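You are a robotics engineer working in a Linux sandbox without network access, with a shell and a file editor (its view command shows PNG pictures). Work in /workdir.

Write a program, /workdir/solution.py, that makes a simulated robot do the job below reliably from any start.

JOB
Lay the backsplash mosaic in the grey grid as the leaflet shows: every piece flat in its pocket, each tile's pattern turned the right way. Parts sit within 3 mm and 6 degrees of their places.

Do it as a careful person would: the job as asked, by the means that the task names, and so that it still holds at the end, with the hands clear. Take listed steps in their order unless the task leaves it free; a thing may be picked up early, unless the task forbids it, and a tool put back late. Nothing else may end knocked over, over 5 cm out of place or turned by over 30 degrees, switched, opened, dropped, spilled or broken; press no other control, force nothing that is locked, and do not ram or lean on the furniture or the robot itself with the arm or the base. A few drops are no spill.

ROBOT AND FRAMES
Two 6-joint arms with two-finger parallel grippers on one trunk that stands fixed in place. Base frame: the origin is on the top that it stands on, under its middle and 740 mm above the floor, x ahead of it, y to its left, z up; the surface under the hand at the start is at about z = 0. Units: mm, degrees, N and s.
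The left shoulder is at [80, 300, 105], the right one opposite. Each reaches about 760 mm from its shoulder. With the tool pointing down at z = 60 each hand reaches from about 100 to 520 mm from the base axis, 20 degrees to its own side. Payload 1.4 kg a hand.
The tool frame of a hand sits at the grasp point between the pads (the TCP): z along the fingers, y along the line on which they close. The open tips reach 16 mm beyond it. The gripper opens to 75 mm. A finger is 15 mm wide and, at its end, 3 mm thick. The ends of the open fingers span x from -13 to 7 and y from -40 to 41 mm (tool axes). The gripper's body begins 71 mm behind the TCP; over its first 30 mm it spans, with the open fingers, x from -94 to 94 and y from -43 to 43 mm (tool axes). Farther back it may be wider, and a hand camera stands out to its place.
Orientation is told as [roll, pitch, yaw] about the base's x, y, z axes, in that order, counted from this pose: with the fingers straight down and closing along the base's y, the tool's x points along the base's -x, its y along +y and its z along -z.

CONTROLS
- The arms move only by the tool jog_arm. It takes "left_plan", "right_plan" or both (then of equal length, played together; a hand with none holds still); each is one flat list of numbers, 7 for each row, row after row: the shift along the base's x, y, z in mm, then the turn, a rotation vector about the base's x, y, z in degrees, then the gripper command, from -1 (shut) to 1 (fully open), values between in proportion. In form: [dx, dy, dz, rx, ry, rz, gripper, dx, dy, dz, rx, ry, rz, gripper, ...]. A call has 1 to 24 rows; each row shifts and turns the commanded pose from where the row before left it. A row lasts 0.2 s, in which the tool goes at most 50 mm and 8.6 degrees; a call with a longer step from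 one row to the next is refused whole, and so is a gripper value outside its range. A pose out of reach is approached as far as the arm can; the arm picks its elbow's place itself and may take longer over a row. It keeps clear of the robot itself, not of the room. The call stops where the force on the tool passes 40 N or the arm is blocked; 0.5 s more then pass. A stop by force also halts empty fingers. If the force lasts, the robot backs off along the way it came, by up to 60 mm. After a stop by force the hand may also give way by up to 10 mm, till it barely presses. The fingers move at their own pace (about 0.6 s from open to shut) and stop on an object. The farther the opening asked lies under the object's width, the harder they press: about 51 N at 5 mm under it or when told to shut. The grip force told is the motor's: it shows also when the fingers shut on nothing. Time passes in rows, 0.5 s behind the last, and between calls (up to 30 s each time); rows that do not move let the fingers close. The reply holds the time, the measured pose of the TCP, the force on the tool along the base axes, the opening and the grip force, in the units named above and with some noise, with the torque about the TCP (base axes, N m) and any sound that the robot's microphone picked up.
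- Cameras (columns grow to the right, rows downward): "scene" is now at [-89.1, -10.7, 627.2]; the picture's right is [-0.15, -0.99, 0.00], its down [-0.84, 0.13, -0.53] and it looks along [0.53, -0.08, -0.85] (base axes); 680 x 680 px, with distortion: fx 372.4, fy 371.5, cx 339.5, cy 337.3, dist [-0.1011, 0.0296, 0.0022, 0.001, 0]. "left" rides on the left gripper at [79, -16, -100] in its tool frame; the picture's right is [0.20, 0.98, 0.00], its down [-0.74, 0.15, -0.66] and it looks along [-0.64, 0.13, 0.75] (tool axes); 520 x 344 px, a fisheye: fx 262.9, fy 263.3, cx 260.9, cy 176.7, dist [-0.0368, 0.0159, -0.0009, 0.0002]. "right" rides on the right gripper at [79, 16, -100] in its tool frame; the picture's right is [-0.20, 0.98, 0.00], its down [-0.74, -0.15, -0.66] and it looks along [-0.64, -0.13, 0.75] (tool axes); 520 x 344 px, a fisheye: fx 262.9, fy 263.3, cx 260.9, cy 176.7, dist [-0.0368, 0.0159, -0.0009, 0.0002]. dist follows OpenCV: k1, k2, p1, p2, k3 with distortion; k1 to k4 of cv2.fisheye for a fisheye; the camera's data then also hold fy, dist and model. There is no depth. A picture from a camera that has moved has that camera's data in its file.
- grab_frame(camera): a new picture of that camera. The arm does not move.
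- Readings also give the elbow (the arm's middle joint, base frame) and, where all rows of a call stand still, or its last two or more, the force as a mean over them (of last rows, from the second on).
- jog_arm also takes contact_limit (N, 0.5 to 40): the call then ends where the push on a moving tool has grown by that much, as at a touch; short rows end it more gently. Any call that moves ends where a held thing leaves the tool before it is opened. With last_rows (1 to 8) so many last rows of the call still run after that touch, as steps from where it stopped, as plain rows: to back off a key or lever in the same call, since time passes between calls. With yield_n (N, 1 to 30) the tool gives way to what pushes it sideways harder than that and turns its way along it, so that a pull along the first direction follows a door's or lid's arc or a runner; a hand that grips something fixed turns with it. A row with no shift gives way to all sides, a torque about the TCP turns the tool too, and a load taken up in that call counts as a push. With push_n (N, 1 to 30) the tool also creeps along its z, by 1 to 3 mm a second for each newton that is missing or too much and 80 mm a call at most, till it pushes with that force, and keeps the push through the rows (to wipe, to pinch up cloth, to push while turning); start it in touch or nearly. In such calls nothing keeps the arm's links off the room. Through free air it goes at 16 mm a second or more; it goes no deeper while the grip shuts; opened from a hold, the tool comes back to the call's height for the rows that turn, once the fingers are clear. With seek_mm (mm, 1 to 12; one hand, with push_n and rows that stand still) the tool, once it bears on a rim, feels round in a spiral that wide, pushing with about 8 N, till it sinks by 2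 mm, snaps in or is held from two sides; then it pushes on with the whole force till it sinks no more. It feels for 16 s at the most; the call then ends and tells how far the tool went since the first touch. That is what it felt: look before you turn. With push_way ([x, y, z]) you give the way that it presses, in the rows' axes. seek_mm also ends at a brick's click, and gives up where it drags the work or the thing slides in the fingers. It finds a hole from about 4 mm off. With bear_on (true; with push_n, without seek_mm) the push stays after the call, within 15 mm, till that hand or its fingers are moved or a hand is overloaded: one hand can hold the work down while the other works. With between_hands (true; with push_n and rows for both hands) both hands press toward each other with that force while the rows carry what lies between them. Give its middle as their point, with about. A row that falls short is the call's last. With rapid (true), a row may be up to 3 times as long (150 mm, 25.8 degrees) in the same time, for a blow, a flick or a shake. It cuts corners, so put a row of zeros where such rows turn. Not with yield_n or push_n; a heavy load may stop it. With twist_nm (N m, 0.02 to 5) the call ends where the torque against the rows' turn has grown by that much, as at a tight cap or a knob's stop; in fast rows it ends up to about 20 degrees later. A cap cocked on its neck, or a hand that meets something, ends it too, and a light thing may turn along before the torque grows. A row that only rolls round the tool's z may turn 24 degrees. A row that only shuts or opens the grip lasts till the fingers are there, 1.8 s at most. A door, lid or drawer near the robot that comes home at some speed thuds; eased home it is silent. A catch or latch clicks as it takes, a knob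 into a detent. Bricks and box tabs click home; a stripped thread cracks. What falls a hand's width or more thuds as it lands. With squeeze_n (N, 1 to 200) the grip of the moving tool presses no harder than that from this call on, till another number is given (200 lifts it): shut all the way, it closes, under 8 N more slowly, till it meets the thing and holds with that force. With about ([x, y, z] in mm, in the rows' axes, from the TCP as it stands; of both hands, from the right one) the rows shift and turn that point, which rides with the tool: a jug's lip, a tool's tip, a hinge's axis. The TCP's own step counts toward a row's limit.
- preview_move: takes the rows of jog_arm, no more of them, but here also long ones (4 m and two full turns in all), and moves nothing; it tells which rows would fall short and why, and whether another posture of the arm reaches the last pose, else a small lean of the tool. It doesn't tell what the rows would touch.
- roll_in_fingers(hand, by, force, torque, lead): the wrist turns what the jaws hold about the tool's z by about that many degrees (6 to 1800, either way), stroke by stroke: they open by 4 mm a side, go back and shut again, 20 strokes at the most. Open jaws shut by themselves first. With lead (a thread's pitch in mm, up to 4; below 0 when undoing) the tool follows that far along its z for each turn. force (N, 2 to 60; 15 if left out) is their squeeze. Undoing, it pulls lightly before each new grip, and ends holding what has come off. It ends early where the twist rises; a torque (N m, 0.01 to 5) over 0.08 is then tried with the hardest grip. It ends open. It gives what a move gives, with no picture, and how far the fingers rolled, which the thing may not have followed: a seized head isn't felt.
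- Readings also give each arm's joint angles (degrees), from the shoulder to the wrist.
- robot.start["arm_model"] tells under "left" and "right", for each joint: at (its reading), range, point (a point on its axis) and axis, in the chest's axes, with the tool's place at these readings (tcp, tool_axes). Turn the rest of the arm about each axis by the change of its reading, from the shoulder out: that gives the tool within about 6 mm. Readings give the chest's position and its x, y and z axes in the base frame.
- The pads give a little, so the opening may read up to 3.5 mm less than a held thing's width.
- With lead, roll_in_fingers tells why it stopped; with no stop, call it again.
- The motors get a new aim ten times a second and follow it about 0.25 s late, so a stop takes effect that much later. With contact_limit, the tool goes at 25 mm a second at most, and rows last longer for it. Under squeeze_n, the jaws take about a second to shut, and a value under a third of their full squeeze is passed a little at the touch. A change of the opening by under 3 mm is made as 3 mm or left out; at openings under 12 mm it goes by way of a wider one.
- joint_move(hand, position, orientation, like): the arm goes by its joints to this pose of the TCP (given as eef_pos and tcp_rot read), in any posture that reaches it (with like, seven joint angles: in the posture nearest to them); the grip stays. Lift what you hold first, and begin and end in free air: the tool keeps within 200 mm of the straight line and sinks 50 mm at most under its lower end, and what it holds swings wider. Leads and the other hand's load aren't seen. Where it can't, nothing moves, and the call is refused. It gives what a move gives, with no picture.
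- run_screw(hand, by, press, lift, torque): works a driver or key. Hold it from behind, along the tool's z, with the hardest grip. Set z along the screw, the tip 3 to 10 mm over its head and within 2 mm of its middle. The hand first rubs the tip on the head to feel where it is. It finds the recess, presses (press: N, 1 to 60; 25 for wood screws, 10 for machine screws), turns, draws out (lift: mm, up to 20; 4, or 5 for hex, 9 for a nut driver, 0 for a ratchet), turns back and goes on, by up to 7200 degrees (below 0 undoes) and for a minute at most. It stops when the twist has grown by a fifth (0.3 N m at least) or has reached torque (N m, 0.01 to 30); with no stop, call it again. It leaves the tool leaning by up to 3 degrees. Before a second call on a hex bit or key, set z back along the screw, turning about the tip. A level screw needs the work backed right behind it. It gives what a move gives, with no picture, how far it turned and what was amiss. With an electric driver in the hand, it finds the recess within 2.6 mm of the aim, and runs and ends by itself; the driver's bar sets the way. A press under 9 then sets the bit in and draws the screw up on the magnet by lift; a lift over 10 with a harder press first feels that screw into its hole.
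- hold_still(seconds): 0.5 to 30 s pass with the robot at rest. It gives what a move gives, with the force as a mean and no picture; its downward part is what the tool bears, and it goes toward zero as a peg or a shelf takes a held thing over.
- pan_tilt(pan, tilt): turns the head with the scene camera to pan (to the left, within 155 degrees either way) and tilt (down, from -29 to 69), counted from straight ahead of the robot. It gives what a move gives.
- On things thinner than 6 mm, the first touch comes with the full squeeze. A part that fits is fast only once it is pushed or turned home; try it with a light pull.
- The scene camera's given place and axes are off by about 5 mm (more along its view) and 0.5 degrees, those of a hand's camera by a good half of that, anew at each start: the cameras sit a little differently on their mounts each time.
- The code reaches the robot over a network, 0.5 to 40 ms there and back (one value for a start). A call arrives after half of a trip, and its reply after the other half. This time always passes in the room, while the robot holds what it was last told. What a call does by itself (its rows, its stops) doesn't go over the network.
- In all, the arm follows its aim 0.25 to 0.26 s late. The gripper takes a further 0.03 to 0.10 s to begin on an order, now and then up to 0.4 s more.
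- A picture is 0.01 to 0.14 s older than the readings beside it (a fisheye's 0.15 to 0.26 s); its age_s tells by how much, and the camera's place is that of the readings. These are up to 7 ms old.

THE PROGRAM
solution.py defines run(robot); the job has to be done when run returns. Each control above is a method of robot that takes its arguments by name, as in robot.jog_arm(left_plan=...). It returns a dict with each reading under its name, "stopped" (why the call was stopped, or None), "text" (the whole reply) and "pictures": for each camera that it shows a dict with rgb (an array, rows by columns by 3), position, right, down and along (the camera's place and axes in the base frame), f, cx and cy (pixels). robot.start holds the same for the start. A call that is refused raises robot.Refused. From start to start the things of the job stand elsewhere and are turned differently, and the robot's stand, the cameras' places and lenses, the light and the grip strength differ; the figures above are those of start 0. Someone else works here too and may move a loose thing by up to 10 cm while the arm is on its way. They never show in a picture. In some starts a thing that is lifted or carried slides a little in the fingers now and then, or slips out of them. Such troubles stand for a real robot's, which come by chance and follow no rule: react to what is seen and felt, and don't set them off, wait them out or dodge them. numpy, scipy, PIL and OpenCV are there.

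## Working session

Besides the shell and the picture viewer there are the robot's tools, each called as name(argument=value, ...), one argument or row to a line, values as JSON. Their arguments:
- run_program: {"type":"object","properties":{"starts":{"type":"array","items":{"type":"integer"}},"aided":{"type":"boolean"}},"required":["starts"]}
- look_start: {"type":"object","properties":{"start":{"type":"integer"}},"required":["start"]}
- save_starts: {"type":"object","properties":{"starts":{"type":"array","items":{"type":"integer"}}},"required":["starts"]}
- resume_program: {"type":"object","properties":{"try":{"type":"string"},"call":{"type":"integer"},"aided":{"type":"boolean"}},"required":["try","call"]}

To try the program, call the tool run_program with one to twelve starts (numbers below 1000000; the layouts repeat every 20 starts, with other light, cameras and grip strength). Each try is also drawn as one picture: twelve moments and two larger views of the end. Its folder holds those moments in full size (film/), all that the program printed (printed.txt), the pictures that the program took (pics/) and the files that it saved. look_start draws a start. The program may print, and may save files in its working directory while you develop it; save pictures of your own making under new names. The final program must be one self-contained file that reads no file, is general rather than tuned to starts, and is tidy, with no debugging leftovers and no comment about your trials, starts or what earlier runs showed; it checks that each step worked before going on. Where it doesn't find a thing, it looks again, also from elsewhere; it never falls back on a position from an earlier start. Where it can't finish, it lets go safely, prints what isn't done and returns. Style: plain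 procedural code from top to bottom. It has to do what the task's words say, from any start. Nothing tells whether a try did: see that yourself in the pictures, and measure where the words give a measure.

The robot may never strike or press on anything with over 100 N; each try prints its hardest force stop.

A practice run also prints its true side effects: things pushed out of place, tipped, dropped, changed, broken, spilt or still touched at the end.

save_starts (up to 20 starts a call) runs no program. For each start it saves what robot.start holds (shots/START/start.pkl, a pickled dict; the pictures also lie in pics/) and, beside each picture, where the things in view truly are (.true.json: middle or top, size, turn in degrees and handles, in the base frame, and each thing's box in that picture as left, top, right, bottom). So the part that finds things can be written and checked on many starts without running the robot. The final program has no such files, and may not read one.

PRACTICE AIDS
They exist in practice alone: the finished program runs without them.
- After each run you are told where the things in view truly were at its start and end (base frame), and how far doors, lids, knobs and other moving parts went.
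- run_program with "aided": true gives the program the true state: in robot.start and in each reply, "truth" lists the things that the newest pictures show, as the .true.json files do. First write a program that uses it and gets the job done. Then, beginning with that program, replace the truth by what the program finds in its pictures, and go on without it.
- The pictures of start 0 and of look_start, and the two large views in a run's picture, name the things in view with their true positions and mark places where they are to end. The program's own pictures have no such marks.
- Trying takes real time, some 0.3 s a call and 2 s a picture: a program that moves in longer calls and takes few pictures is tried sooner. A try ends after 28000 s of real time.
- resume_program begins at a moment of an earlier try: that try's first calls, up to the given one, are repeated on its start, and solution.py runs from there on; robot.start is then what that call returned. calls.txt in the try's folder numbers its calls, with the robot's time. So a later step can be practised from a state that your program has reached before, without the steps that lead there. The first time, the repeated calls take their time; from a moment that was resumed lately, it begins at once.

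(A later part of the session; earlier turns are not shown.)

View /workdir/pics/z1.png

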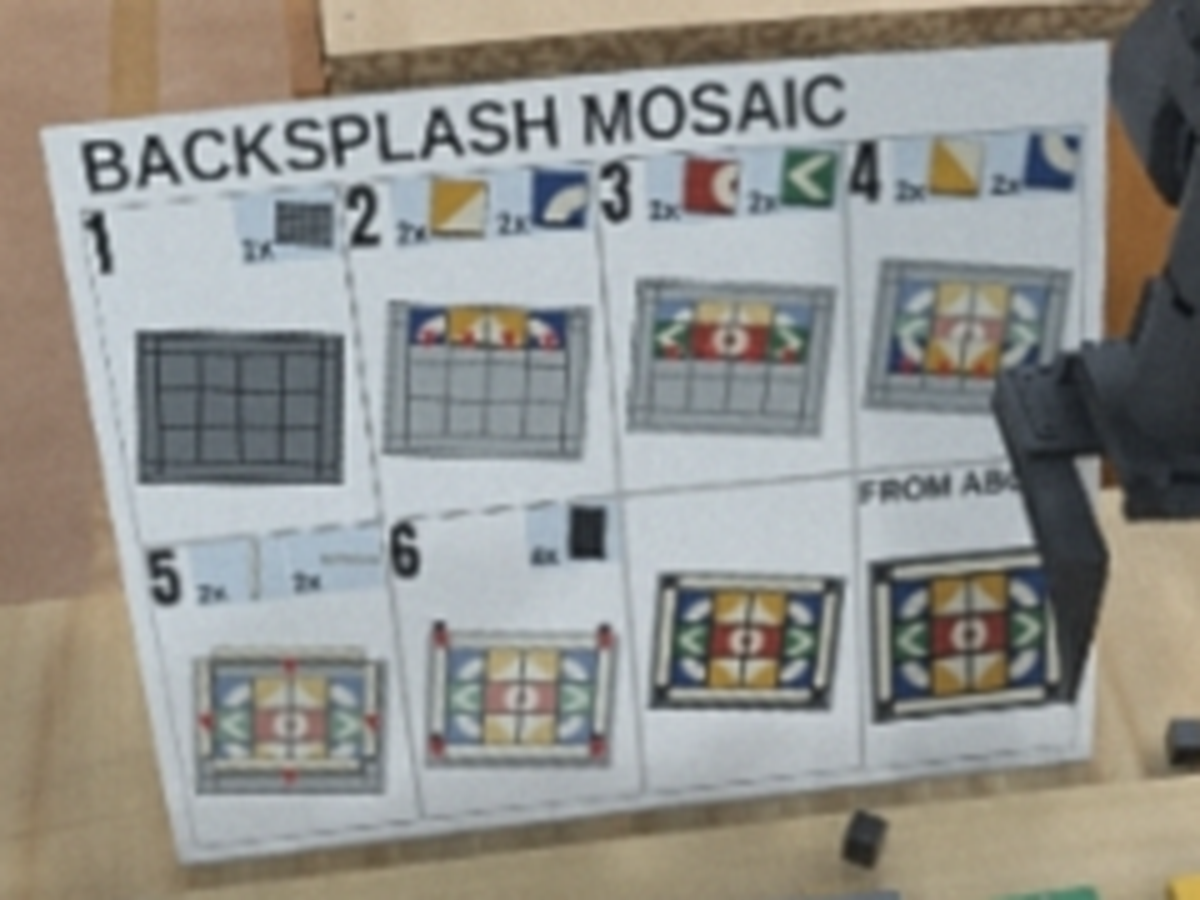

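View /workdir/pics/z2.png

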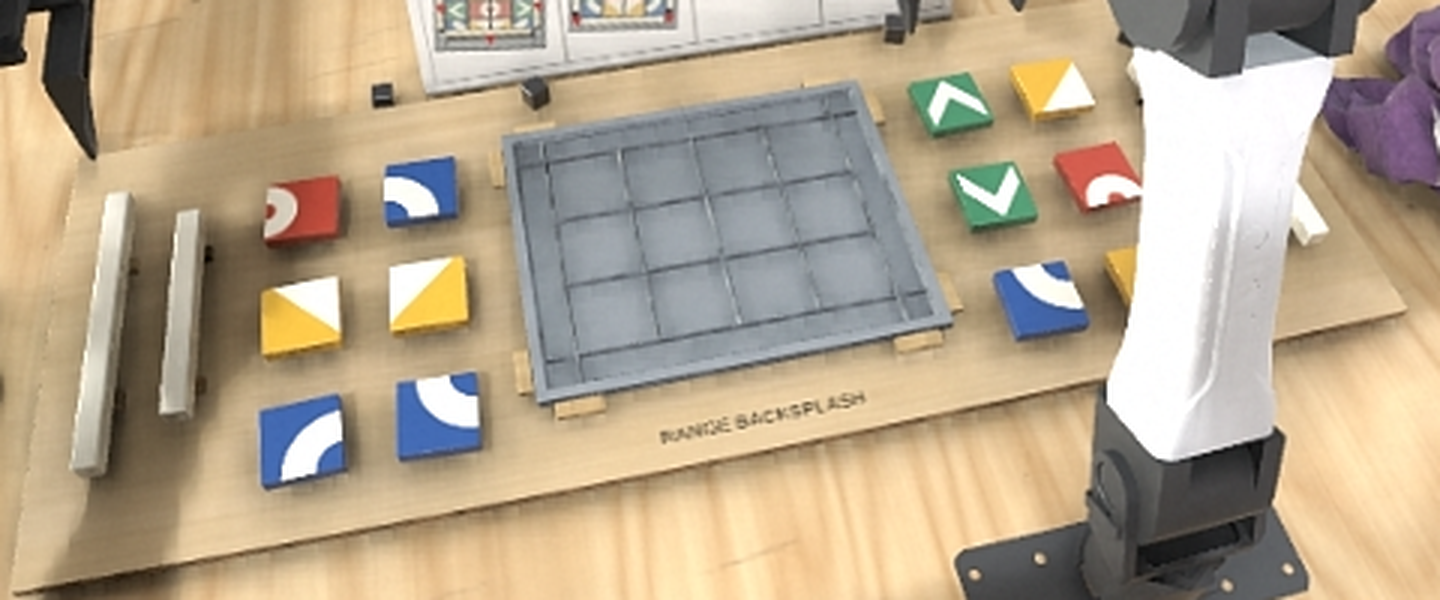

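View /workdir/pics/z3.png

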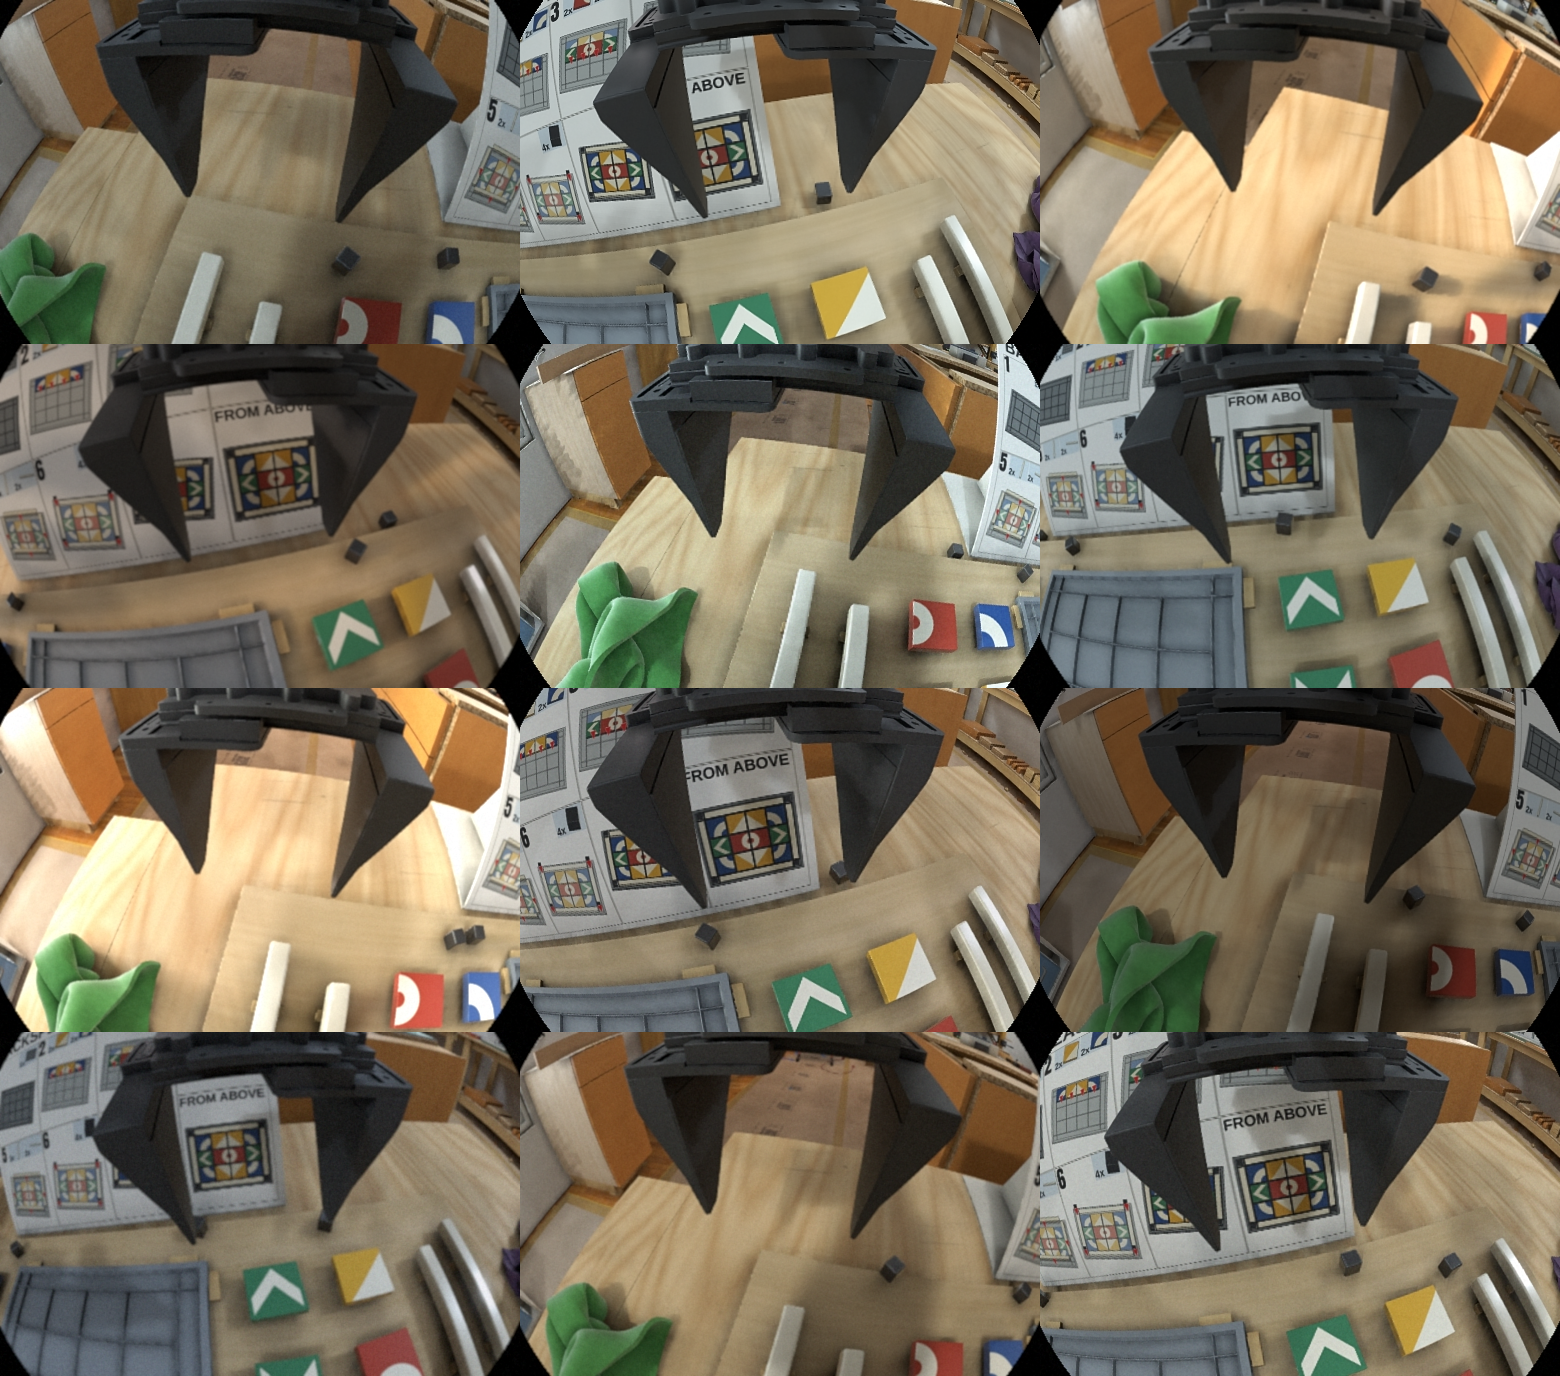

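```bash
mkdir -p /workdir/dev && cd /workdir && cat > solution.py <<'EOF'
import numpy as np, pickle
from scipy.spatial.transform import Rotation as Rot
R0=np.diag([-1.,1,-1])
def pose(r,h):
    return np.array(r[h+'_eef_pos'],float), Rot.from_euler('xyz',r[h+'_tcp_rot'],degrees=True)
def run(robot):
    log=[]
    st={'r':robot.start}
    print(robot.start.keys())
    cmd={h:list(pose(robot.start,h)) for h in('left','right')}
    def show(tag,h):
        r=st['r']
        print(tag,h,'t',r['time_s'],'cmd',np.round(cmd[h][0],1),np.round(cmd[h][1].as_euler('xyz',degrees=True),1),'got',r[h+'_eef_pos'],r[h+'_tcp_rot'],r[h+'_ft_force'],r[h+'_joint angles'],r['stopped'],list(r.get('pictures',{}).keys()))
    def go(h,p,e=(0,0,0),g=1):
        q=Rot.from_euler('xyz',e,degrees=True)
        d=np.array(p,float)-cmd[h][0]; w=(q*cmd[h][1].inv()).as_rotvec(degrees=True)
        n=int(max(1,np.ceil(np.linalg.norm(d)/35),np.ceil(np.linalg.norm(w)/8)))
        rows=list(np.r_[d/n,w/n,g])*n
        st['r']=robot.jog_arm(**{h+'_plan':[float(x) for x in rows]})
        cmd[h]=[np.array(p,float),q]
        show('go',h)
    def pic(c):
        r=robot.grab_frame(camera=c); log.append(r); return r
    go('right',cmd['right'][0]); print(st['r']['text'])
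    go('right',cmd['right'][0])
    go('right',[400,-297,160])
    go('right',[420,-190,160],(0,-15,0)); r=pic('right'); print(r['text']); print(r.keys())
    go('right',[420,-190,110],(0,-25,0)); pic('right')
    go('right',[400,-60,130],(0,-25,0)); pic('right')
    go('right',[330,-65,150],(0,0,0)); pic('right')
    go('right',[300,-65,130],(0,25,0)); pic('right')
    go('right',[265,-65,80],(0,0,0)); pic('right')
    go('right',[220,-150,60],(0,0,0)); pic('right')
    go('right',[265,-150,60],(0,0,90)); pic('right')
    go('right',[265,-150,120],(0,0,0))
    go('right',[300,-295,120],(0,0,0)); pic('right')
    go('right',[265,-255,60],(0,0,0)); pic('right')
    go('right',[350,-335,60],(0,0,0)); pic('right')
    go('right',[300,-400,70],(0,0,-80)); pic('right')
    go('right',[300,-400,160],(0,0,0))
    go('right',[200,-520,200],(0,0,-50))
    go('left',[200,520,200],(0,0,50))
    pic('scene')
    r=robot.pan_tilt(pan=0,tilt=60); print(r['text']); pic('scene')
    print(robot.preview_move(left_plan=[0,-700,-100,0,0,-100,1])['text'])
    pickle.dump(log,open('log.pkl','wb'))
EOF
```

```text
(no output)
```

run_program(
  starts=[0],
  aided=true,
)

```text
start 0: the program ran to its end; ended at 31 s after 35 calls; force stops 0; side effects: none; picture: runs/003_start0/film.png
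truly, at the start (base frame, mm): blue tile middle [180.0, 125.0, 24.0], turned -93.0 degrees; yellow tile middle [180.0, -335.0, 24.0], turned -178.0 degrees; yellow tile middle [265.0, 205.0, 24.0], turned -89.0 degrees; blue tile middle [180.0, -255.0, 24.0], turned -92.0 degrees; green tile middle [350.0, -255.0, 24.0], turned -87.0 degrees; red tile middle [265.0, -335.0, 24.0], turned 93.0 degrees; red tile middle [350.0, 205.0, 24.0], turned -2.0 degrees; green tile middle [265.0, -255.0, 24.0], turned 89.0 degrees; blue tile middle [180.0, 205.0, 24.0], turned -177.0 degrees; yellow tile middle [265.0, 125.0, 24.0], turned -1.0 degrees; yellow tile middle [350.0, -335.0, 24.0], turned 179.0 degrees; blue tile middle [350.0, 125.0, 24.0], turned 88.0 degrees; long border strip middle [285.0, 330.0, 27.0], turned 0.0 degrees; short border strip middle [285.0, 280.0, 27.0], turned 0.0 degrees; long border strip middle [285.0, -460.0, 27.0], turned 0.0 degrees; short border strip middle [285.0, -410.0, 27.0], turned 0.0 degrees
truly, at the end (base frame, mm): blue tile middle [180.0, 125.0, 24.0], turned -93.0 degrees; yellow tile middle [180.0, -335.0, 24.0], turned -178.0 degrees; yellow tile middle [265.0, 205.0, 24.0], turned -89.0 degrees; blue tile middle [180.0, -255.0, 24.0], turned -92.0 degrees; green tile middle [350.0, -255.0, 24.0], turned -87.0 degrees; red tile middle [265.0, -335.0, 24.0], turned 93.0 degrees; red tile middle [350.0, 205.0, 24.0], turned -2.0 degrees; green tile middle [265.0, -255.0, 24.0], turned 89.0 degrees; blue tile middle [180.0, 205.0, 24.0], turned -177.0 degrees; yellow tile middle [265.0, 125.0, 24.0], turned -1.0 degrees; yellow tile middle [350.0, -335.0, 24.0], turned 179.0 degrees; blue tile middle [350.0, 125.0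, 24.0], turned 88.0 degrees; long border strip middle [285.0, 330.0, 27.0], turned 0.0 degrees; short border strip middle [285.0, 280.0, 27.0], turned 0.0 degrees; long border strip middle [285.0, -460.0, 27.0], turned 0.0 degrees; short border strip middle [285.0, -410.0, 27.0], turned 0.0 degrees
, 129.7, 49.1, 105.0, 41.1] None []
go right t 13.5 cmd [ 265. -150.   60.] [ 0.  0. 90.] got [293.8, -149.9, 68.8] [-0.5, -21.8, 88.4] [-1.0, -0.7, -0.3] [29.2, -3.5, 0.0, 120.2, 51.2, 71.6, -57.1] None []
go right t 16.4 cmd [ 265. -150.  120.] [0. 0. 0.] got [292.5, -147.3, 128.5] [0.7, -22.5, 1.9] [-0.5, -0.9, -0.4] [35.6, -8.5, 0.0, 111.7, 57.5, 101.7, 31.5] None []
go right t 18.0 cmd [ 300. -295.  120.] [0. 0. 0.] got [321.9, -295.6, 127.3] [-0.4, -21.6, -1.4] [-1.7, 0.6, -1.1] [1.5, -12.6, 0.0, 115.3, 55.7, 91.5, 2.7] None []
go right t 19.1 cmd [ 265. -255.   60.] [0. 0. 0.] got [285.2, -255.3, 68.2] [0.2, -20.5, 1.3] [0.3, 0.4, 0.4] [11.9, -17.8, 0.0, 132.5, 45.1, 93.5, 9.9] None []
go right t 20.5 cmd [ 350. -335.   60.] [0. 0. 0.] got [371.6, -336.0, 68.7] [-0.1, -21.8, -1.2] [-1.8, 1.1, -0.9] [-6.9, 0.2, 0.0, 117.5, 40.6, 88.0, -5.3] None []
go right t 23.2 cmd [ 300. -400.   70.] [  0.   0. -80.] got [328.0, -398.8, 78.7] [0.6, -22.1, -78.2] [-1.8, 0.7, -0.7] [-16.5, -2.0, 0.0, 116.5, 54.1, 109.0, 59.6] None []
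go right t 26.0 cmd [ 300. -400.  160.] [0. 0. 0.] got [328.6, -402.8, 169.1] [-0.4, -23.1, -1.8] [-2.3, 1.3, -1.9] [-22.4, -7.1, 0.0, 101.5, 63.7, 82.4, -19.1] None []
go right t 28.1 cmd [ 200. -520.  200.] [  0.   0. -50.] got [226.4, -520.4, 208.8] [0.2, -22.9, -49.0] [-1.4, 2.0, -1.7] [-53.4, -7.7, 0.0, 92.8, 72.1, 88.1, -4.1] None []
go left t 30.2 cmd [200. 520. 200.] [ 0.  0. 50.] got [245.2, 470.5, 177.4] [-0.2, -0.2, 39.5] [0.8, 0.7, -1.4] [-42.2, 6.0, 0.0, 86.3, 87.5, 89.8, -2.8] None []
time_s: 31.4
left_eef_pos: [245.1, 470.2, 178.1]
left_tcp_rot: [-0.2, -0.4, 39.5]
left_ft_force: [1.3, 2.1, 0.9]
left_ft_torque: [-0.02, 0.01, 0.03]
left_finger_gap: 75.0
left_finger_force: 0.1
left_joint angles: [-42.3, 5.8, 0.0, 86.3, 87.5, 89.8, -2.8]
left_elbow: [95.2, 331.0, 368.0]
right_eef_pos: [226.7, -520.0, 208.9]
right_tcp_rot: [0.3, -22.8, -49.5]
right_ft_force: [-0.2, -0.2, 0.2]
right_ft_torque: [0.02, 0.0, 0.02]
right_finger_gap: 75.0
right_finger_force: 0.0
right_joint angles: [-53.4, -7.7, 0.0, 92.8, 72.1, 88.2, -3.6]
right_elbow: [51.0, -288.1, 367.0]
chest position: [-0.1, -0.1, 105.0]
chest axes: [[1.0, 0.0, 0.0], [0.0, 1.0, 0.0], [0.0, 0.0, 1.0]]
head pan, tilt: [0.0, 60.0]
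left hand would fall short: row 1 (row 1: joint 4 at its end (1 is at the shoulder); short by 154.0 mm and 22.0 degrees; no clear posture reaches the last pose from here; it does with the tool turned by [-26.0, -15.0, 0.0] degrees about the base axes)
```

```bash
cd /workdir && ls -R runs/003_start0 | head -60; head -c 5500 runs/003_start0/printed.txt; cat runs/003_start0/calls.txt | cut -c1-150 | head -20
```

```text
runs/003_start0:
calls.txt
film
film.png
log.pkl
pics
printed.txt
solution.py

runs/003_start0/film:
00_0s.png
01_6s.png
02_6s.png
03_13s.png
04_19s.png
05_19s.png
06_26s.png
07_26s.png
08_30s.png
09_31s.png
10_31s.png
11_31s.png

runs/003_start0/pics:
000_left.json
000_left.png
000_right.json
000_right.png
000_scene.json
000_scene.png
005_right.json
005_right.png
007_right.json
007_right.png
010_right.json
010_right.png
012_right.json
012_right.png
014_right.json
014_right.png
016_right.json
016_right.png
018_right.json
018_right.png
021_right.json
021_right.png
024_right.json
024_right.png
027_right.json
027_right.png
029_right.json
029_right.png
031_right.json
031_right.png
036_scene.json
036_scene.png
038_scene.json
038_scene.png
dict_keys(['stopped', 'text', 'time_s', 'left_eef_pos', 'left_tcp_rot', 'left_ft_force', 'left_ft_torque', 'left_finger_gap', 'left_finger_force', 'left_joint angles', 'left_elbow', 'right_eef_pos', 'right_tcp_rot', 'right_ft_force', 'right_ft_torque', 'right_finger_gap', 'right_finger_force', 'right_joint angles', 'right_elbow', 'chest position', 'chest axes', 'head pan, tilt', 'truth', 'pictures', 'arm_model'])
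go right t 0.8 cmd [ 399.9 -297.   130.9] [0. 0. 0.] got [400.9, -295.9, 131.3] [0.4, -0.5, -0.3] [-2.2, 0.2, -0.5] [0.4, 25.2, 0.0, 72.3, 82.1, 89.6, 0.7] None []
time_s: 0.8
left_eef_pos: [399.3, 295.8, 116.8]
left_tcp_rot: [-0.5, -0.4, 0.5]
left_ft_force: [0.3, 0.0, 0.1]
left_ft_torque: [-0.01, 0.01, 0.03]
left_finger_gap: 75.0
left_finger_force: 0.1
left_joint angles: [0.3, 24.5, 0.0, 76.4, 78.7, 89.5, 0.8]
left_elbow: [190.1, 299.1, 344.9]
right_eef_pos: [400.9, -295.9, 131.3]
right_tcp_rot: [0.4, -0.5, -0.3]
right_ft_force: [-2.2, 0.2, -0.5]
right_ft_torque: [0.02, -0.03, -0.01]
right_finger_gap: 75.0
right_finger_force: 0.0
right_joint angles: [0.4, 25.2, 0.0, 72.3, 82.1, 89.6, 0.7]
right_elbow: [192.1, -298.9, 344.0]
right joints allow a turn about the tool's z of: [120.0, -120.0]
chest position: [-0.1, -0.1, 105.0]
chest axes: [[1.0, 0.0, 0.0], [0.0, 1.0, 0.0], [0.0, 0.0, 1.0]]
head pan, tilt: [-8.7, 57.7]
go right t 1.5 cmd [ 399.9 -297.   130.9] [0. 0. 0.] got [400.7, -295.9, 131.3] [0.4, -0.5, -0.3] [-2.1, -0.3, -1.7] [0.4, 25.2, 0.0, 72.3, 82.1, 89.6, 0.7] None []
go right t 2.2 cmd [ 400. -297.  160.] [0. 0. 0.] got [402.9, -296.1, 152.3] [0.4, -1.2, -0.3] [-1.5, 0.8, -0.8] [0.4, 25.8, 0.0, 66.4, 86.6, 89.6, 0.7] None []
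go right t 3.5 cmd [ 420. -190.  160.] [  0. -15.   0.] got [414.8, -190.1, 151.6] [0.3, -13.7, 1.4] [2.3, 0.7, 1.0] [17.0, 19.6, 0.0, 74.6, 72.5, 93.3, 15.1] None []
taken
dict_keys(['stopped', 'text', 'taken', 'truth', 'pictures'])
go right t 4.5 cmd [ 420. -190.  110.] [  0. -25.   0.] got [407.6, -192.3, 100.2] [-0.7, -21.7, 0.8] [2.2, 0.4, 0.1] [18.5, 10.4, 0.0, 98.9, 50.1, 97.1, 16.5] None []
go right t 5.8 cmd [400. -60. 130.] [  0. -25.   0.] got [402.0, -55.9, 123.6] [1.0, -25.6, 1.0] [-1.2, -0.7, -1.2] [37.8, 20.6, 0.0, 81.1, 56.7, 104.2, 33.9] None []
go right t 7.3 cmd [330. -65. 150.] [0. 0. 0.] got [333.3, -64.7, 142.6] [-0.1, -1.4, 0.4] [-2.9, -1.8, -1.7] [37.0, 27.7, 0.0, 65.8, 85.5, 90.9, 36.6] None []
go right t 8.0 cmd [300. -65. 130.] [ 0. 25.  0.] got [327.4, -64.8, 138.9] [-0.1, 2.1, 0.0] [-0.5, -1.3, 0.2] [36.6, 29.1, 0.0, 65.1, 87.5, 88.8, 36.5] None []
go right t 9.4 cmd [265. -65.  80.] [0. 0. 0.] got [281.4, -69.0, 87.3] [-0.9, -19.4, 1.7] [0.5, 0.7, 0.4] [48.3, 5.7, 0.0, 106.4, 55.0, 104.6, 45.2] None []
go right t 10.6 cmd [ 220. -150.   60.] [0. 0. 0.] got [243.3, -152.3, 68.6] [-0.5, -21.6, -0.6] [0.7, 1.9, 0.0] [42.6, -14.5, 0.0, 129.7, 49.1, 105.0, 41.1] None []
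go right t 13.5 cmd [ 265. -150.   60.] [ 0.  0. 90.] got [293.8, -149.9, 68.8] [-0.5, -21.8, 88.4] [-1.0, -0.7, -0.3] [29.2, -3.5, 0.0, 120.2, 51.2, 71.6, -57.1] None []
go right t 16.4 cmd [ 265. -150.  120.] [0. 0. 0.] got [292.5, -147.3, 128.5] [0.7, -22.5, 1.9] [-0.5, -0.9, -0.4] [35.6, -8.5, 0.0, 111.7, 57.5, 101.7, 31.5] None []
go right t 18.0 cmd [ 300. -295.  120.] [0. 0. 0.] got [321.9, -295.6, 127.3] [-0.4, -21.6, -1.4] [-1.7, 0.6, -1.1] [1.5, -12.6, 0.0, 115.3, 55.7, 91.5, 2.7] None []
go right t 19.1 cmd [ 265. -255.   60.] [0. 0. 0.] got [285.2, -255.3, 68.2] [0.2, -20.5, 1.3] [0.3, 0.4, 0.4] [11.9, -17.8, 0.0, 132.5, 45.1, 93.5, 9.9] None []
go right t 20.5 cmd [ 350. -335.   60.] [0. 0. 0.] got [371.6, -336.0, 68.7] [-0.1, -21.8, -1.2] [-1.8, 1.1, -0.9] [-6.9, 0.2, 0.0, 117.5, 40.6, 88.0, -5.3] None []
go right t 23.2 cmd [ 300. -400.   70.] [  0.   0. -80.] got [328.0, -398.8, 78.7] [0.6, -22.1, -78.2] [-1.8, 0.7, -0.7] [-16.5, -2.0, 0.0, 116.5, 54.1, 109.0, 59.6] None []
go right t 26.0 cmd [ 300. -400.  160.] [0. 0. 0.] got [328.6, -402.8, 169.1] [-0.4, -23.1, -1.8] [-2.3, 1.3, -1.9] [-22.4, -7.1, 0.0, 101.5, 63.7, 82.4, -19.1] None []
go right t 28.1 cmd [ 200. -520.  200.] [  0.   0. -50.] got [226.4, -520.4, 208.8] [0.2, -22.9, -49.0] [-1.4, 2.0, -1.7] [-53.4, -7.7, 0.0, 92.8, 72.1, 88.1, -4.1] None []
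go left t 30.2 cmd [200. 520. 200.] [ 0.  0. 50.] got [245.2, 470.5, 177.4] [-0.2, -0.2, 39.5] [0.8, 0.7, -1.4] [-42.2, 6.0, 0.0, 86.3, 87.5, 89.8, -2.8] None []
time_s: 31.4
left_eef_pos: [245.1, 470.2, 178.1]
left_tcp_rot: [-0.2, -0.4, 39.5]
left_ft_force: [1.3, 2.1, 0.9]
left_ft_torque: [-0.02, 0.01, 0.03]
left_finger_gap: 75.0
left_finger_force: 0.1
left_joint angles: [-42.3, 5.8, 0.0, 86.3, 87.5, 89.8, -2.8]
left_elbow: [95.2, 331.0, 368.0]
right_eef_pos: [226.7, -520.0, 208.9]
right_tcp_rot: [0.3, -22.8, -49.5]
right_ft_force: [-0.2, -0.2, 0.2]
right_ft_torque: [0.02, 0.0, 0.02]
right_finger_gap: 75.0
right_finger_force: 0.0
right_joint angles: [-53.4, -7.7, 0.0, 92.8, 72.1, 88.2, -3.6]
right_elbow: [51.0, -288.1, 367.0]
chest position: [-0.1, -0.1, 105.0]
chest axes: [[1.0, 0.0, 0.0], [0.0, 1.0, 0.0], [0.0, 0.0, 1.0]]
head pan, tilt: [0.0, 60.0]
left hand would fall short: row 1 (row 1: joint 4 at its end (1 is at the shoulder); short by 154.0 mm and 22.0 degrees; no clear posture reaches the last pose from here; it does with the tool turned by [-26.0, -15.0, 0.0] degrees about the base axes)
1 0.8 s jog_arm
2 1.5 s jog_arm
3 2.2 s jog_arm
4 3.5 s jog_arm
5 3.5 s grab_frame
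6 4.5 s jog_arm
7 4.5 s grab_frame
8 5.8 s jog_arm
9 5.9 s grab_frame
10 7.3 s jog_arm
11 7.3 s grab_frame
12 8.0 s jog_arm
13 8.1 s grab_frame
14 9.4 s jog_arm
15 9.4 s grab_frame
16 10.6 s jog_arm
17 10.6 s grab_frame
18 13.5 s jog_arm
19 13.5 s grab_frame
20 16.4 s jog_arm
```

```bash
cd /workdir && cat > dev/sheet.py <<'EOF'
import sys
from PIL import Image, ImageDraw
def sheet(files,out,cols=3,scale=1.0,rot=True):
    ims=[Image.open(f).convert('RGB') for f in files]
    ims=[(i.rotate(180) if rot and i.size==(520,344) else i) for i in ims]
    ims=[i.resize((int(i.width*scale),int(i.height*scale)),Image.LANCZOS) for i in ims]
    w=max(i.width for i in ims);h=max(i.height for i in ims)
    S=Image.new('RGB',(w*cols,h*((len(ims)+cols-1)//cols)))
    for k,(i,f) in enumerate(zip(ims,files)):
        ImageDraw.Draw(i).text((2,2),f.split('/')[-1],fill=(255,255,0))
        S.paste(i,((k%cols)*w,(k//cols)*h))
    S.save(out)
if __name__=='__main__':
    sheet(sys.argv[4:],sys.argv[1],int(sys.argv[2]),float(sys.argv[3]))
EOF
python3 dev/sheet.py pics/a.png 3 1 runs/003_start0/pics/0{05,07,10,12,14,16,18,21,24,27,29,31}_right.png
```

```text
(no output)
```

View /workdir/pics/a.png

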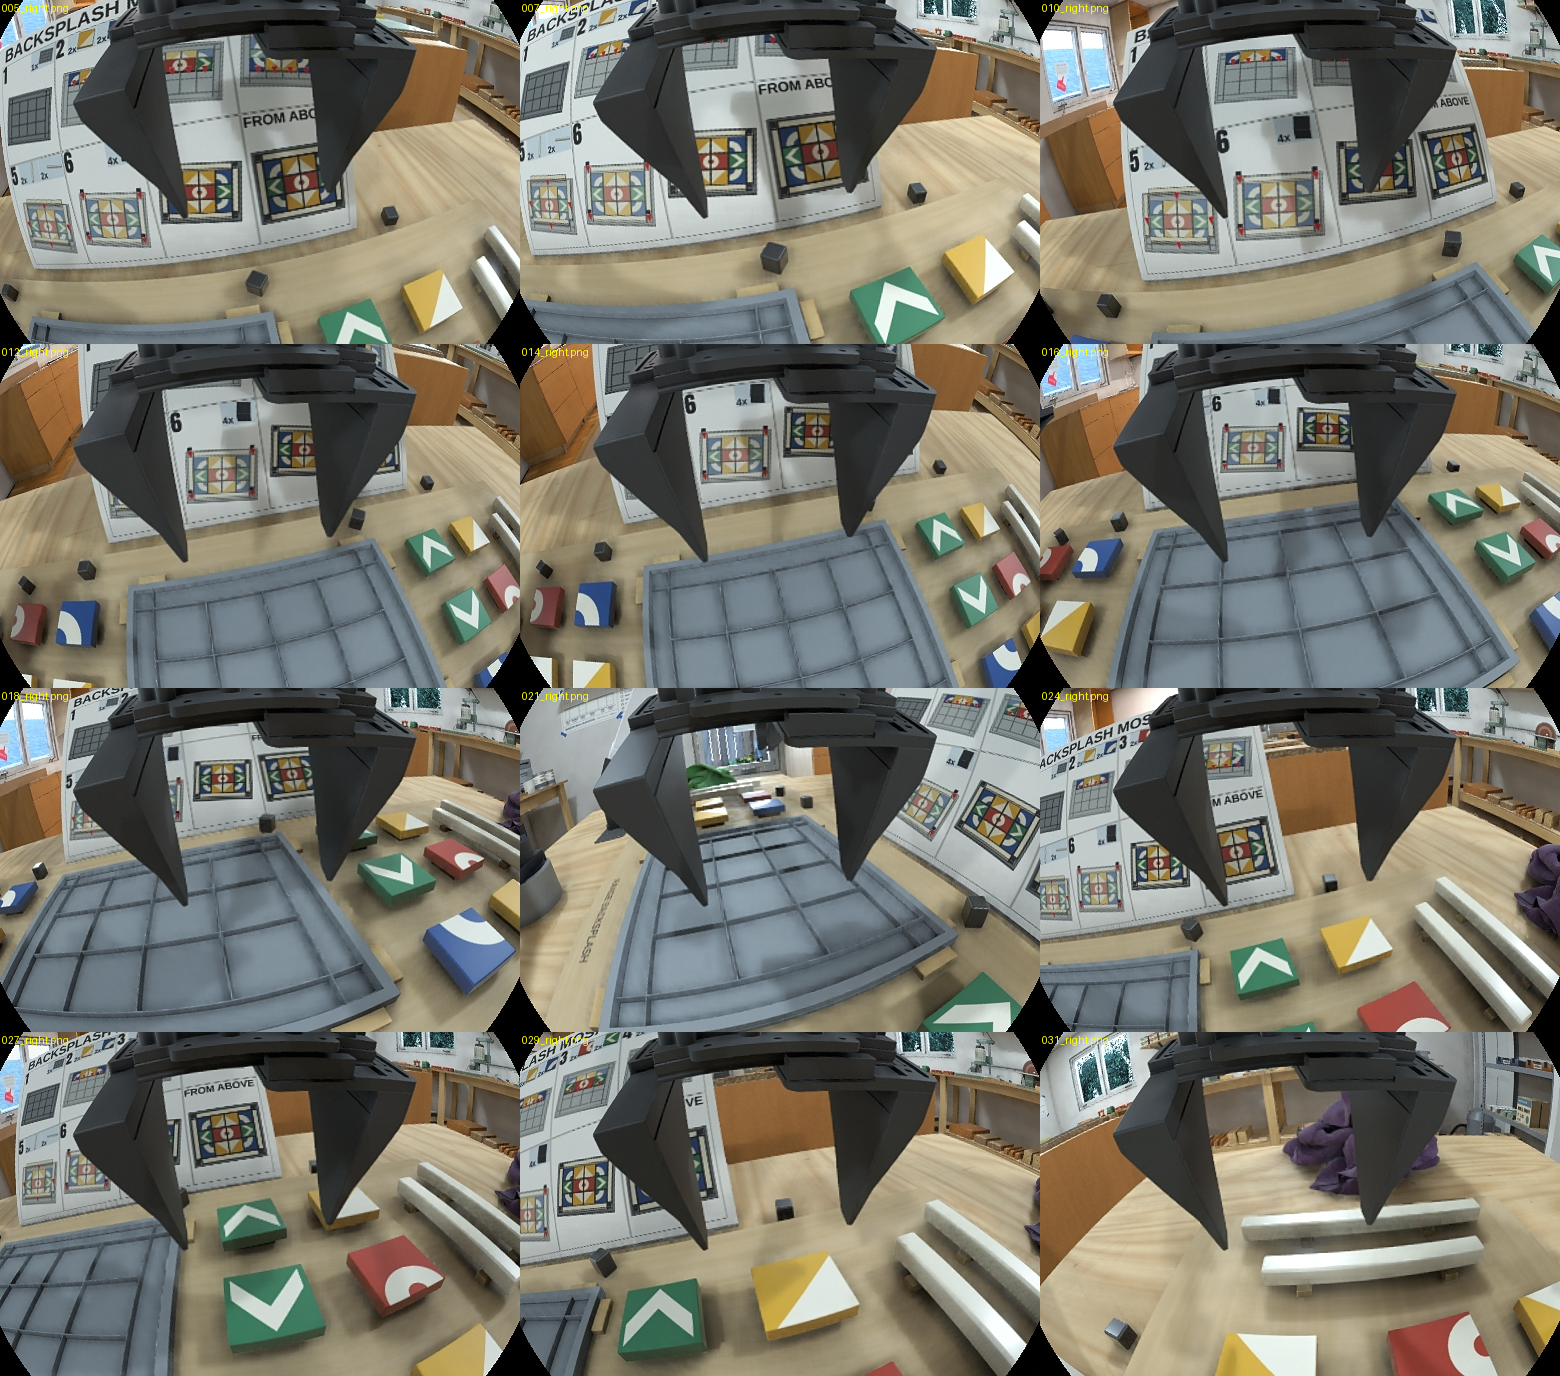

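```bash
cd /workdir && python3 -c "
from PIL import Image
S=Image.new('RGB',(1500,1200))
a=Image.open('runs/003_start0/pics/018_right.png').rotate(180).crop((180,130,430,344)).resize((750,642),Image.LANCZOS); S.paste(a,(0,0))
a=Image.open('runs/003_start0/pics/021_right.png').rotate(180).crop((200,130,450,344)).resize((750,642),Image.LANCZOS); S.paste(a,(750,0))
a=Image.open('shots/2/pics/000_right.png').rotate(180).crop((175,70,305,165)).resize((750,548),Image.LANCZOS); S.paste(a,(0,645))
a=Image.open('shots/3/pics/000_right.png').rotate(180).crop((165,95,305,195)).resize((750,535),Image.LANCZOS); S.paste(a,(750,645))
S.save('pics/a.png')
"
```

```text
(no output)
```

View /workdir/pics/a.png

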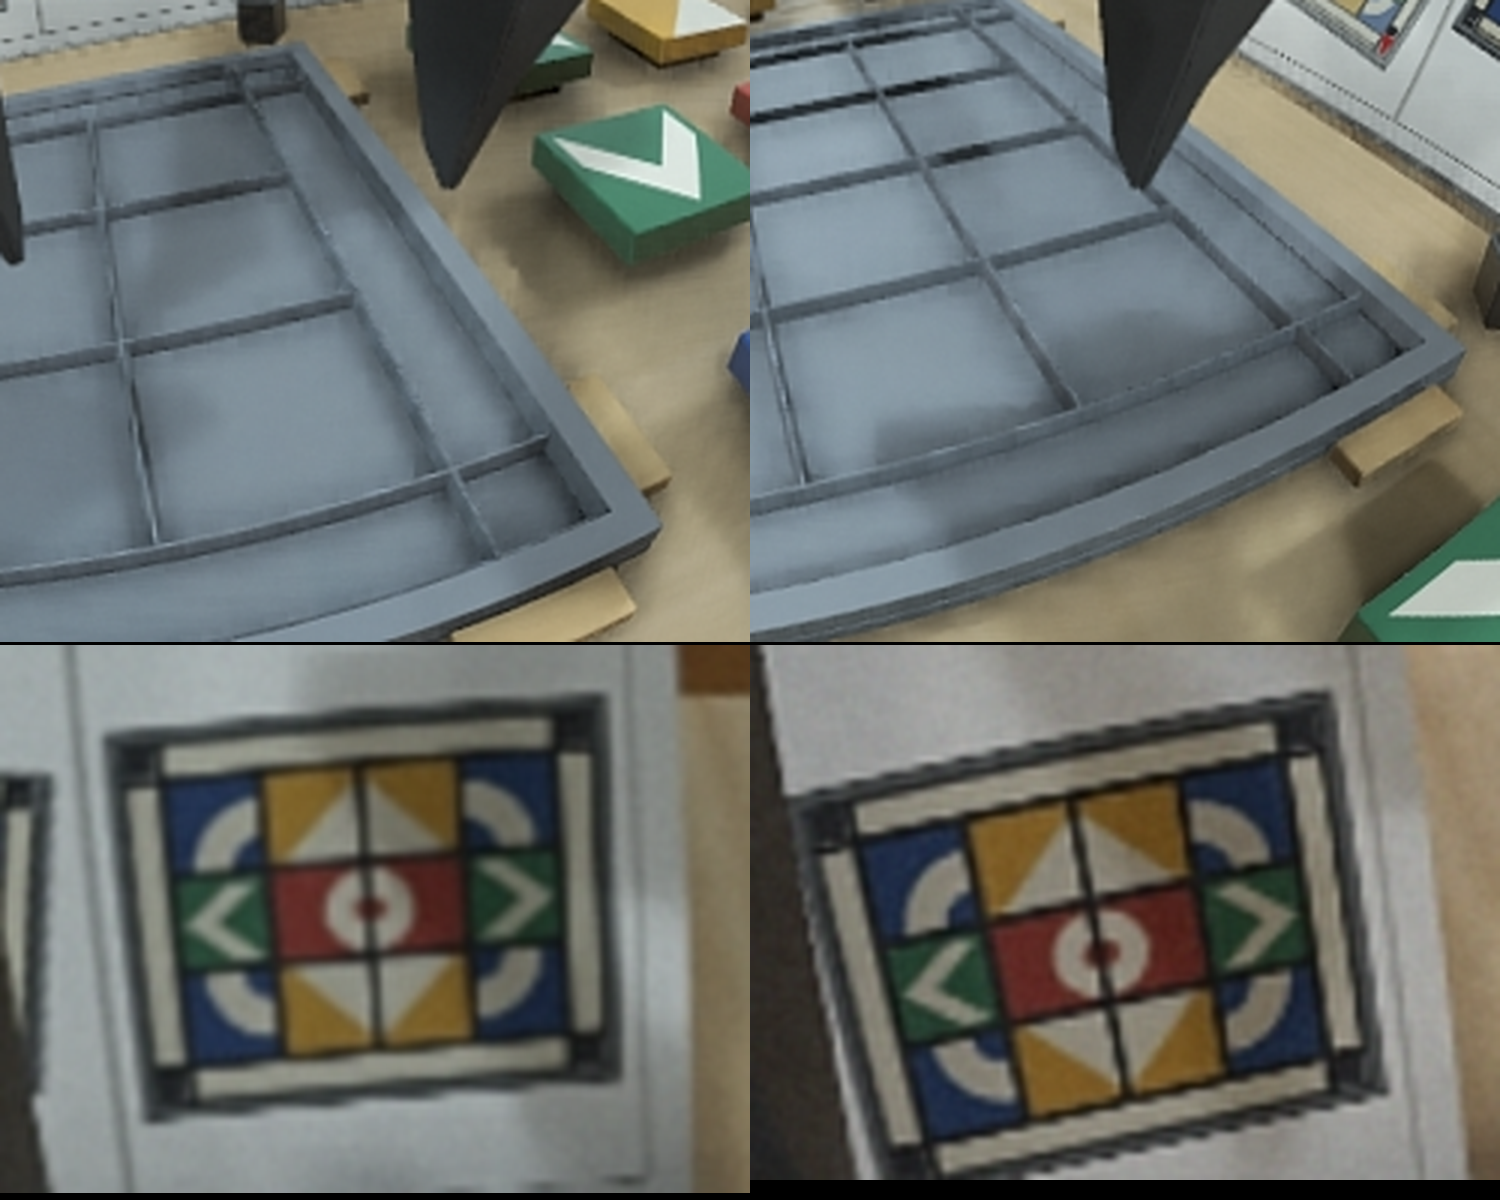

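```bash
cd /workdir && cat > dev/kin0.py <<'EOF'
import numpy as np, pickle, re
from scipy.spatial.transform import Rotation as Rot
np.set_printoptions(precision=2,suppress=True,linewidth=160)
J=[0,1,3,4,5,6]
def fk(m,q):
    R=np.eye(3);t=np.zeros(3)
    for k,j in enumerate(J):
        a=np.array(m['axis'][j]);a=a/np.linalg.norm(a);p=np.array(m['point'][j])
        r=Rot.from_rotvec(a*np.radians(q[k]-m['at'][j])).as_matrix()
        t=t+R@(p-r@p);R=R@r
    return R@np.array(m['tool_axes']).T, R@np.array(m['tcp'])+t+[0,0,105]
if __name__=='__main__':
    for s in (0,1,2,3):
        d=pickle.load(open(f'shots/{s}/start.pkl','rb'))
        for h in('left','right'):
            m=d['arm_model'][h]
            R,t=fk(m,[0,0,90,90,90,0]);print(h,t,Rot.from_matrix(R@np.diag([-1,1,-1])).as_euler('xyz',degrees=True),d['chest position'])
    d=pickle.load(open(f'shots/0/start.pkl','rb'))
    for l in open('runs/003_start0/printed.txt'):
        if l.startswith('go '):
            h=l.split()[1]
            a=[eval(x) for x in re.findall(r'\[[^\]]*,[^\]]*\]',l)]
            R,t=fk(d['arm_model'][h],np.array(a[3])[J])
            print(t-a[0],Rot.from_matrix(R@np.diag([-1,1,-1])).as_euler('xyz',degrees=True)-a[1])
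    m=d['arm_model']['right']
    # joint axes in the reference posture
    for h in ('left','right'):
      m=d['arm_model'][h]
      q=[0,0,90,90,90,0];R=np.eye(3);t=np.zeros(3)
      for k,j in enumerate(J):
        a=np.array(m['axis'][j]);p=np.array(m['point'][j])
        print(j,R@p+t,R@a)
        r=Rot.from_rotvec(a*np.radians(q[k]-m['at'][j])).as_matrix()
        t=t+R@(p-r@p);R=R@r
EOF
python3 dev/kin0.py; python3 -c "
from PIL import Image
S=Image.new('RGB',(1500,1000))
for s in range(20):
    a=Image.open(f'shots/{s}/pics/000_right.png').rotate(180).crop((70,40,330,240)).resize((300,250),Image.LANCZOS); S.paste(a,((s%5)*300,(s//5)*250))
S.save('pics/a.png')
"
```

```text
left [280.99 300.06 188.75] [ 0. -0.  0.] [-0.1, -0.1, 105.0]
right [ 281.01 -299.98  188.68] [ 0.    0.01 -0.  ] [-0.1, -0.1, 105.0]
left [281.02 299.96 188.73] [-0.   -0.   -0.01] [0.1, 0.1, 105.0]
right [ 281.05 -300.03  188.78] [ 0. -0.  0.] [0.1, 0.1, 105.0]
left [280.98 300.02 188.77] [ 0.    0.   -0.01] [0.1, 0.1, 105.1]
right [ 280.93 -299.99  188.71] [-0.  0. -0.] [0.1, 0.1, 105.1]
left [280.99 300.03 188.76] [0. 0. 0.] [0.1, 0.0, 105.1]
right [ 281.02 -300.05  188.78] [ 0.   -0.   -0.01] [0.1, 0.0, 105.1]
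[-0.06  0.01 -0.53] [ 0.01  0.11 -0.  ]
[ 0.14  0.01 -0.53] [ 0.01  0.11 -0.  ]
[ 0.19  0.22 -0.25] [ 0.02  0.01 -0.  ]
[-0.23  0.49 -0.02] [0.05 0.02 0.07]
[0.04 0.05 0.07] [ 0.02 -0.02  0.04]
[ 0.14 -0.2  -0.18] [ 0.02 -0.04 -0.05]
[-0.14  0.14 -0.22] [-0.03  0.07 -0.01]
[-0.32  0.11  0.09] [ 0.05 -0.01  0.08]
[ 0.04 -0.03  0.2 ] [ 0.    0.04 -0.11]
[-0.34  0.04 -0.11] [-0.11  0.03  0.14]
[-0.24  0.44  0.17] [-0.01 -0.1  -0.04]
[-0.27 -0.2  -0.29] [-0.11  0.06  0.09]
[0.24 0.21 0.39] [-0.03 -0.04 -0.01]
[-0.35  0.05 -0.35] [-0.02  0.02  0.04]
[0.19 0.05 0.03] [-0.01  0.02  0.  ]
[-0.01  0.39 -0.07] [-0.05  0.06  0.08]
[0.12 0.43 0.02] [ 0.03 -0.01  0.05]
[ 0.25  0.03 -0.03] [-0.02  0.03  0.05]
[ 0.16 -0.22 -0.14] [ 0.01 -0.01 -0.1 ]
0 [ 60.  300.  -40.9] [ 0.  0. -1.]
1 [ 80.   300.01   0.  ] [-0.  1.  0.]
3 [ 79.98 299.99 264.02] [-0.  1.  0.]
4 [325.05 299.95 324.  ] [-0.  1.  0.]
5 [364.5  300.07 250.06] [ 1.  0. -0.]
6 [324.99 299.98 214.7 ] [-0. -0.  1.]
0 [  60.  -300.   -40.9] [0. 0. 1.]
1 [  80.   -299.96    0.  ] [-0.  1.  0.]
3 [  80.   -300.02  264.08] [-0.  1.  0.]
4 [ 325.   -300.01  323.97] [-0.  1. -0.]
5 [ 364.47 -300.03  249.97] [-1. -0.  0.]
6 [ 325.02 -299.99  214.76] [-0.  0. -1.]
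```

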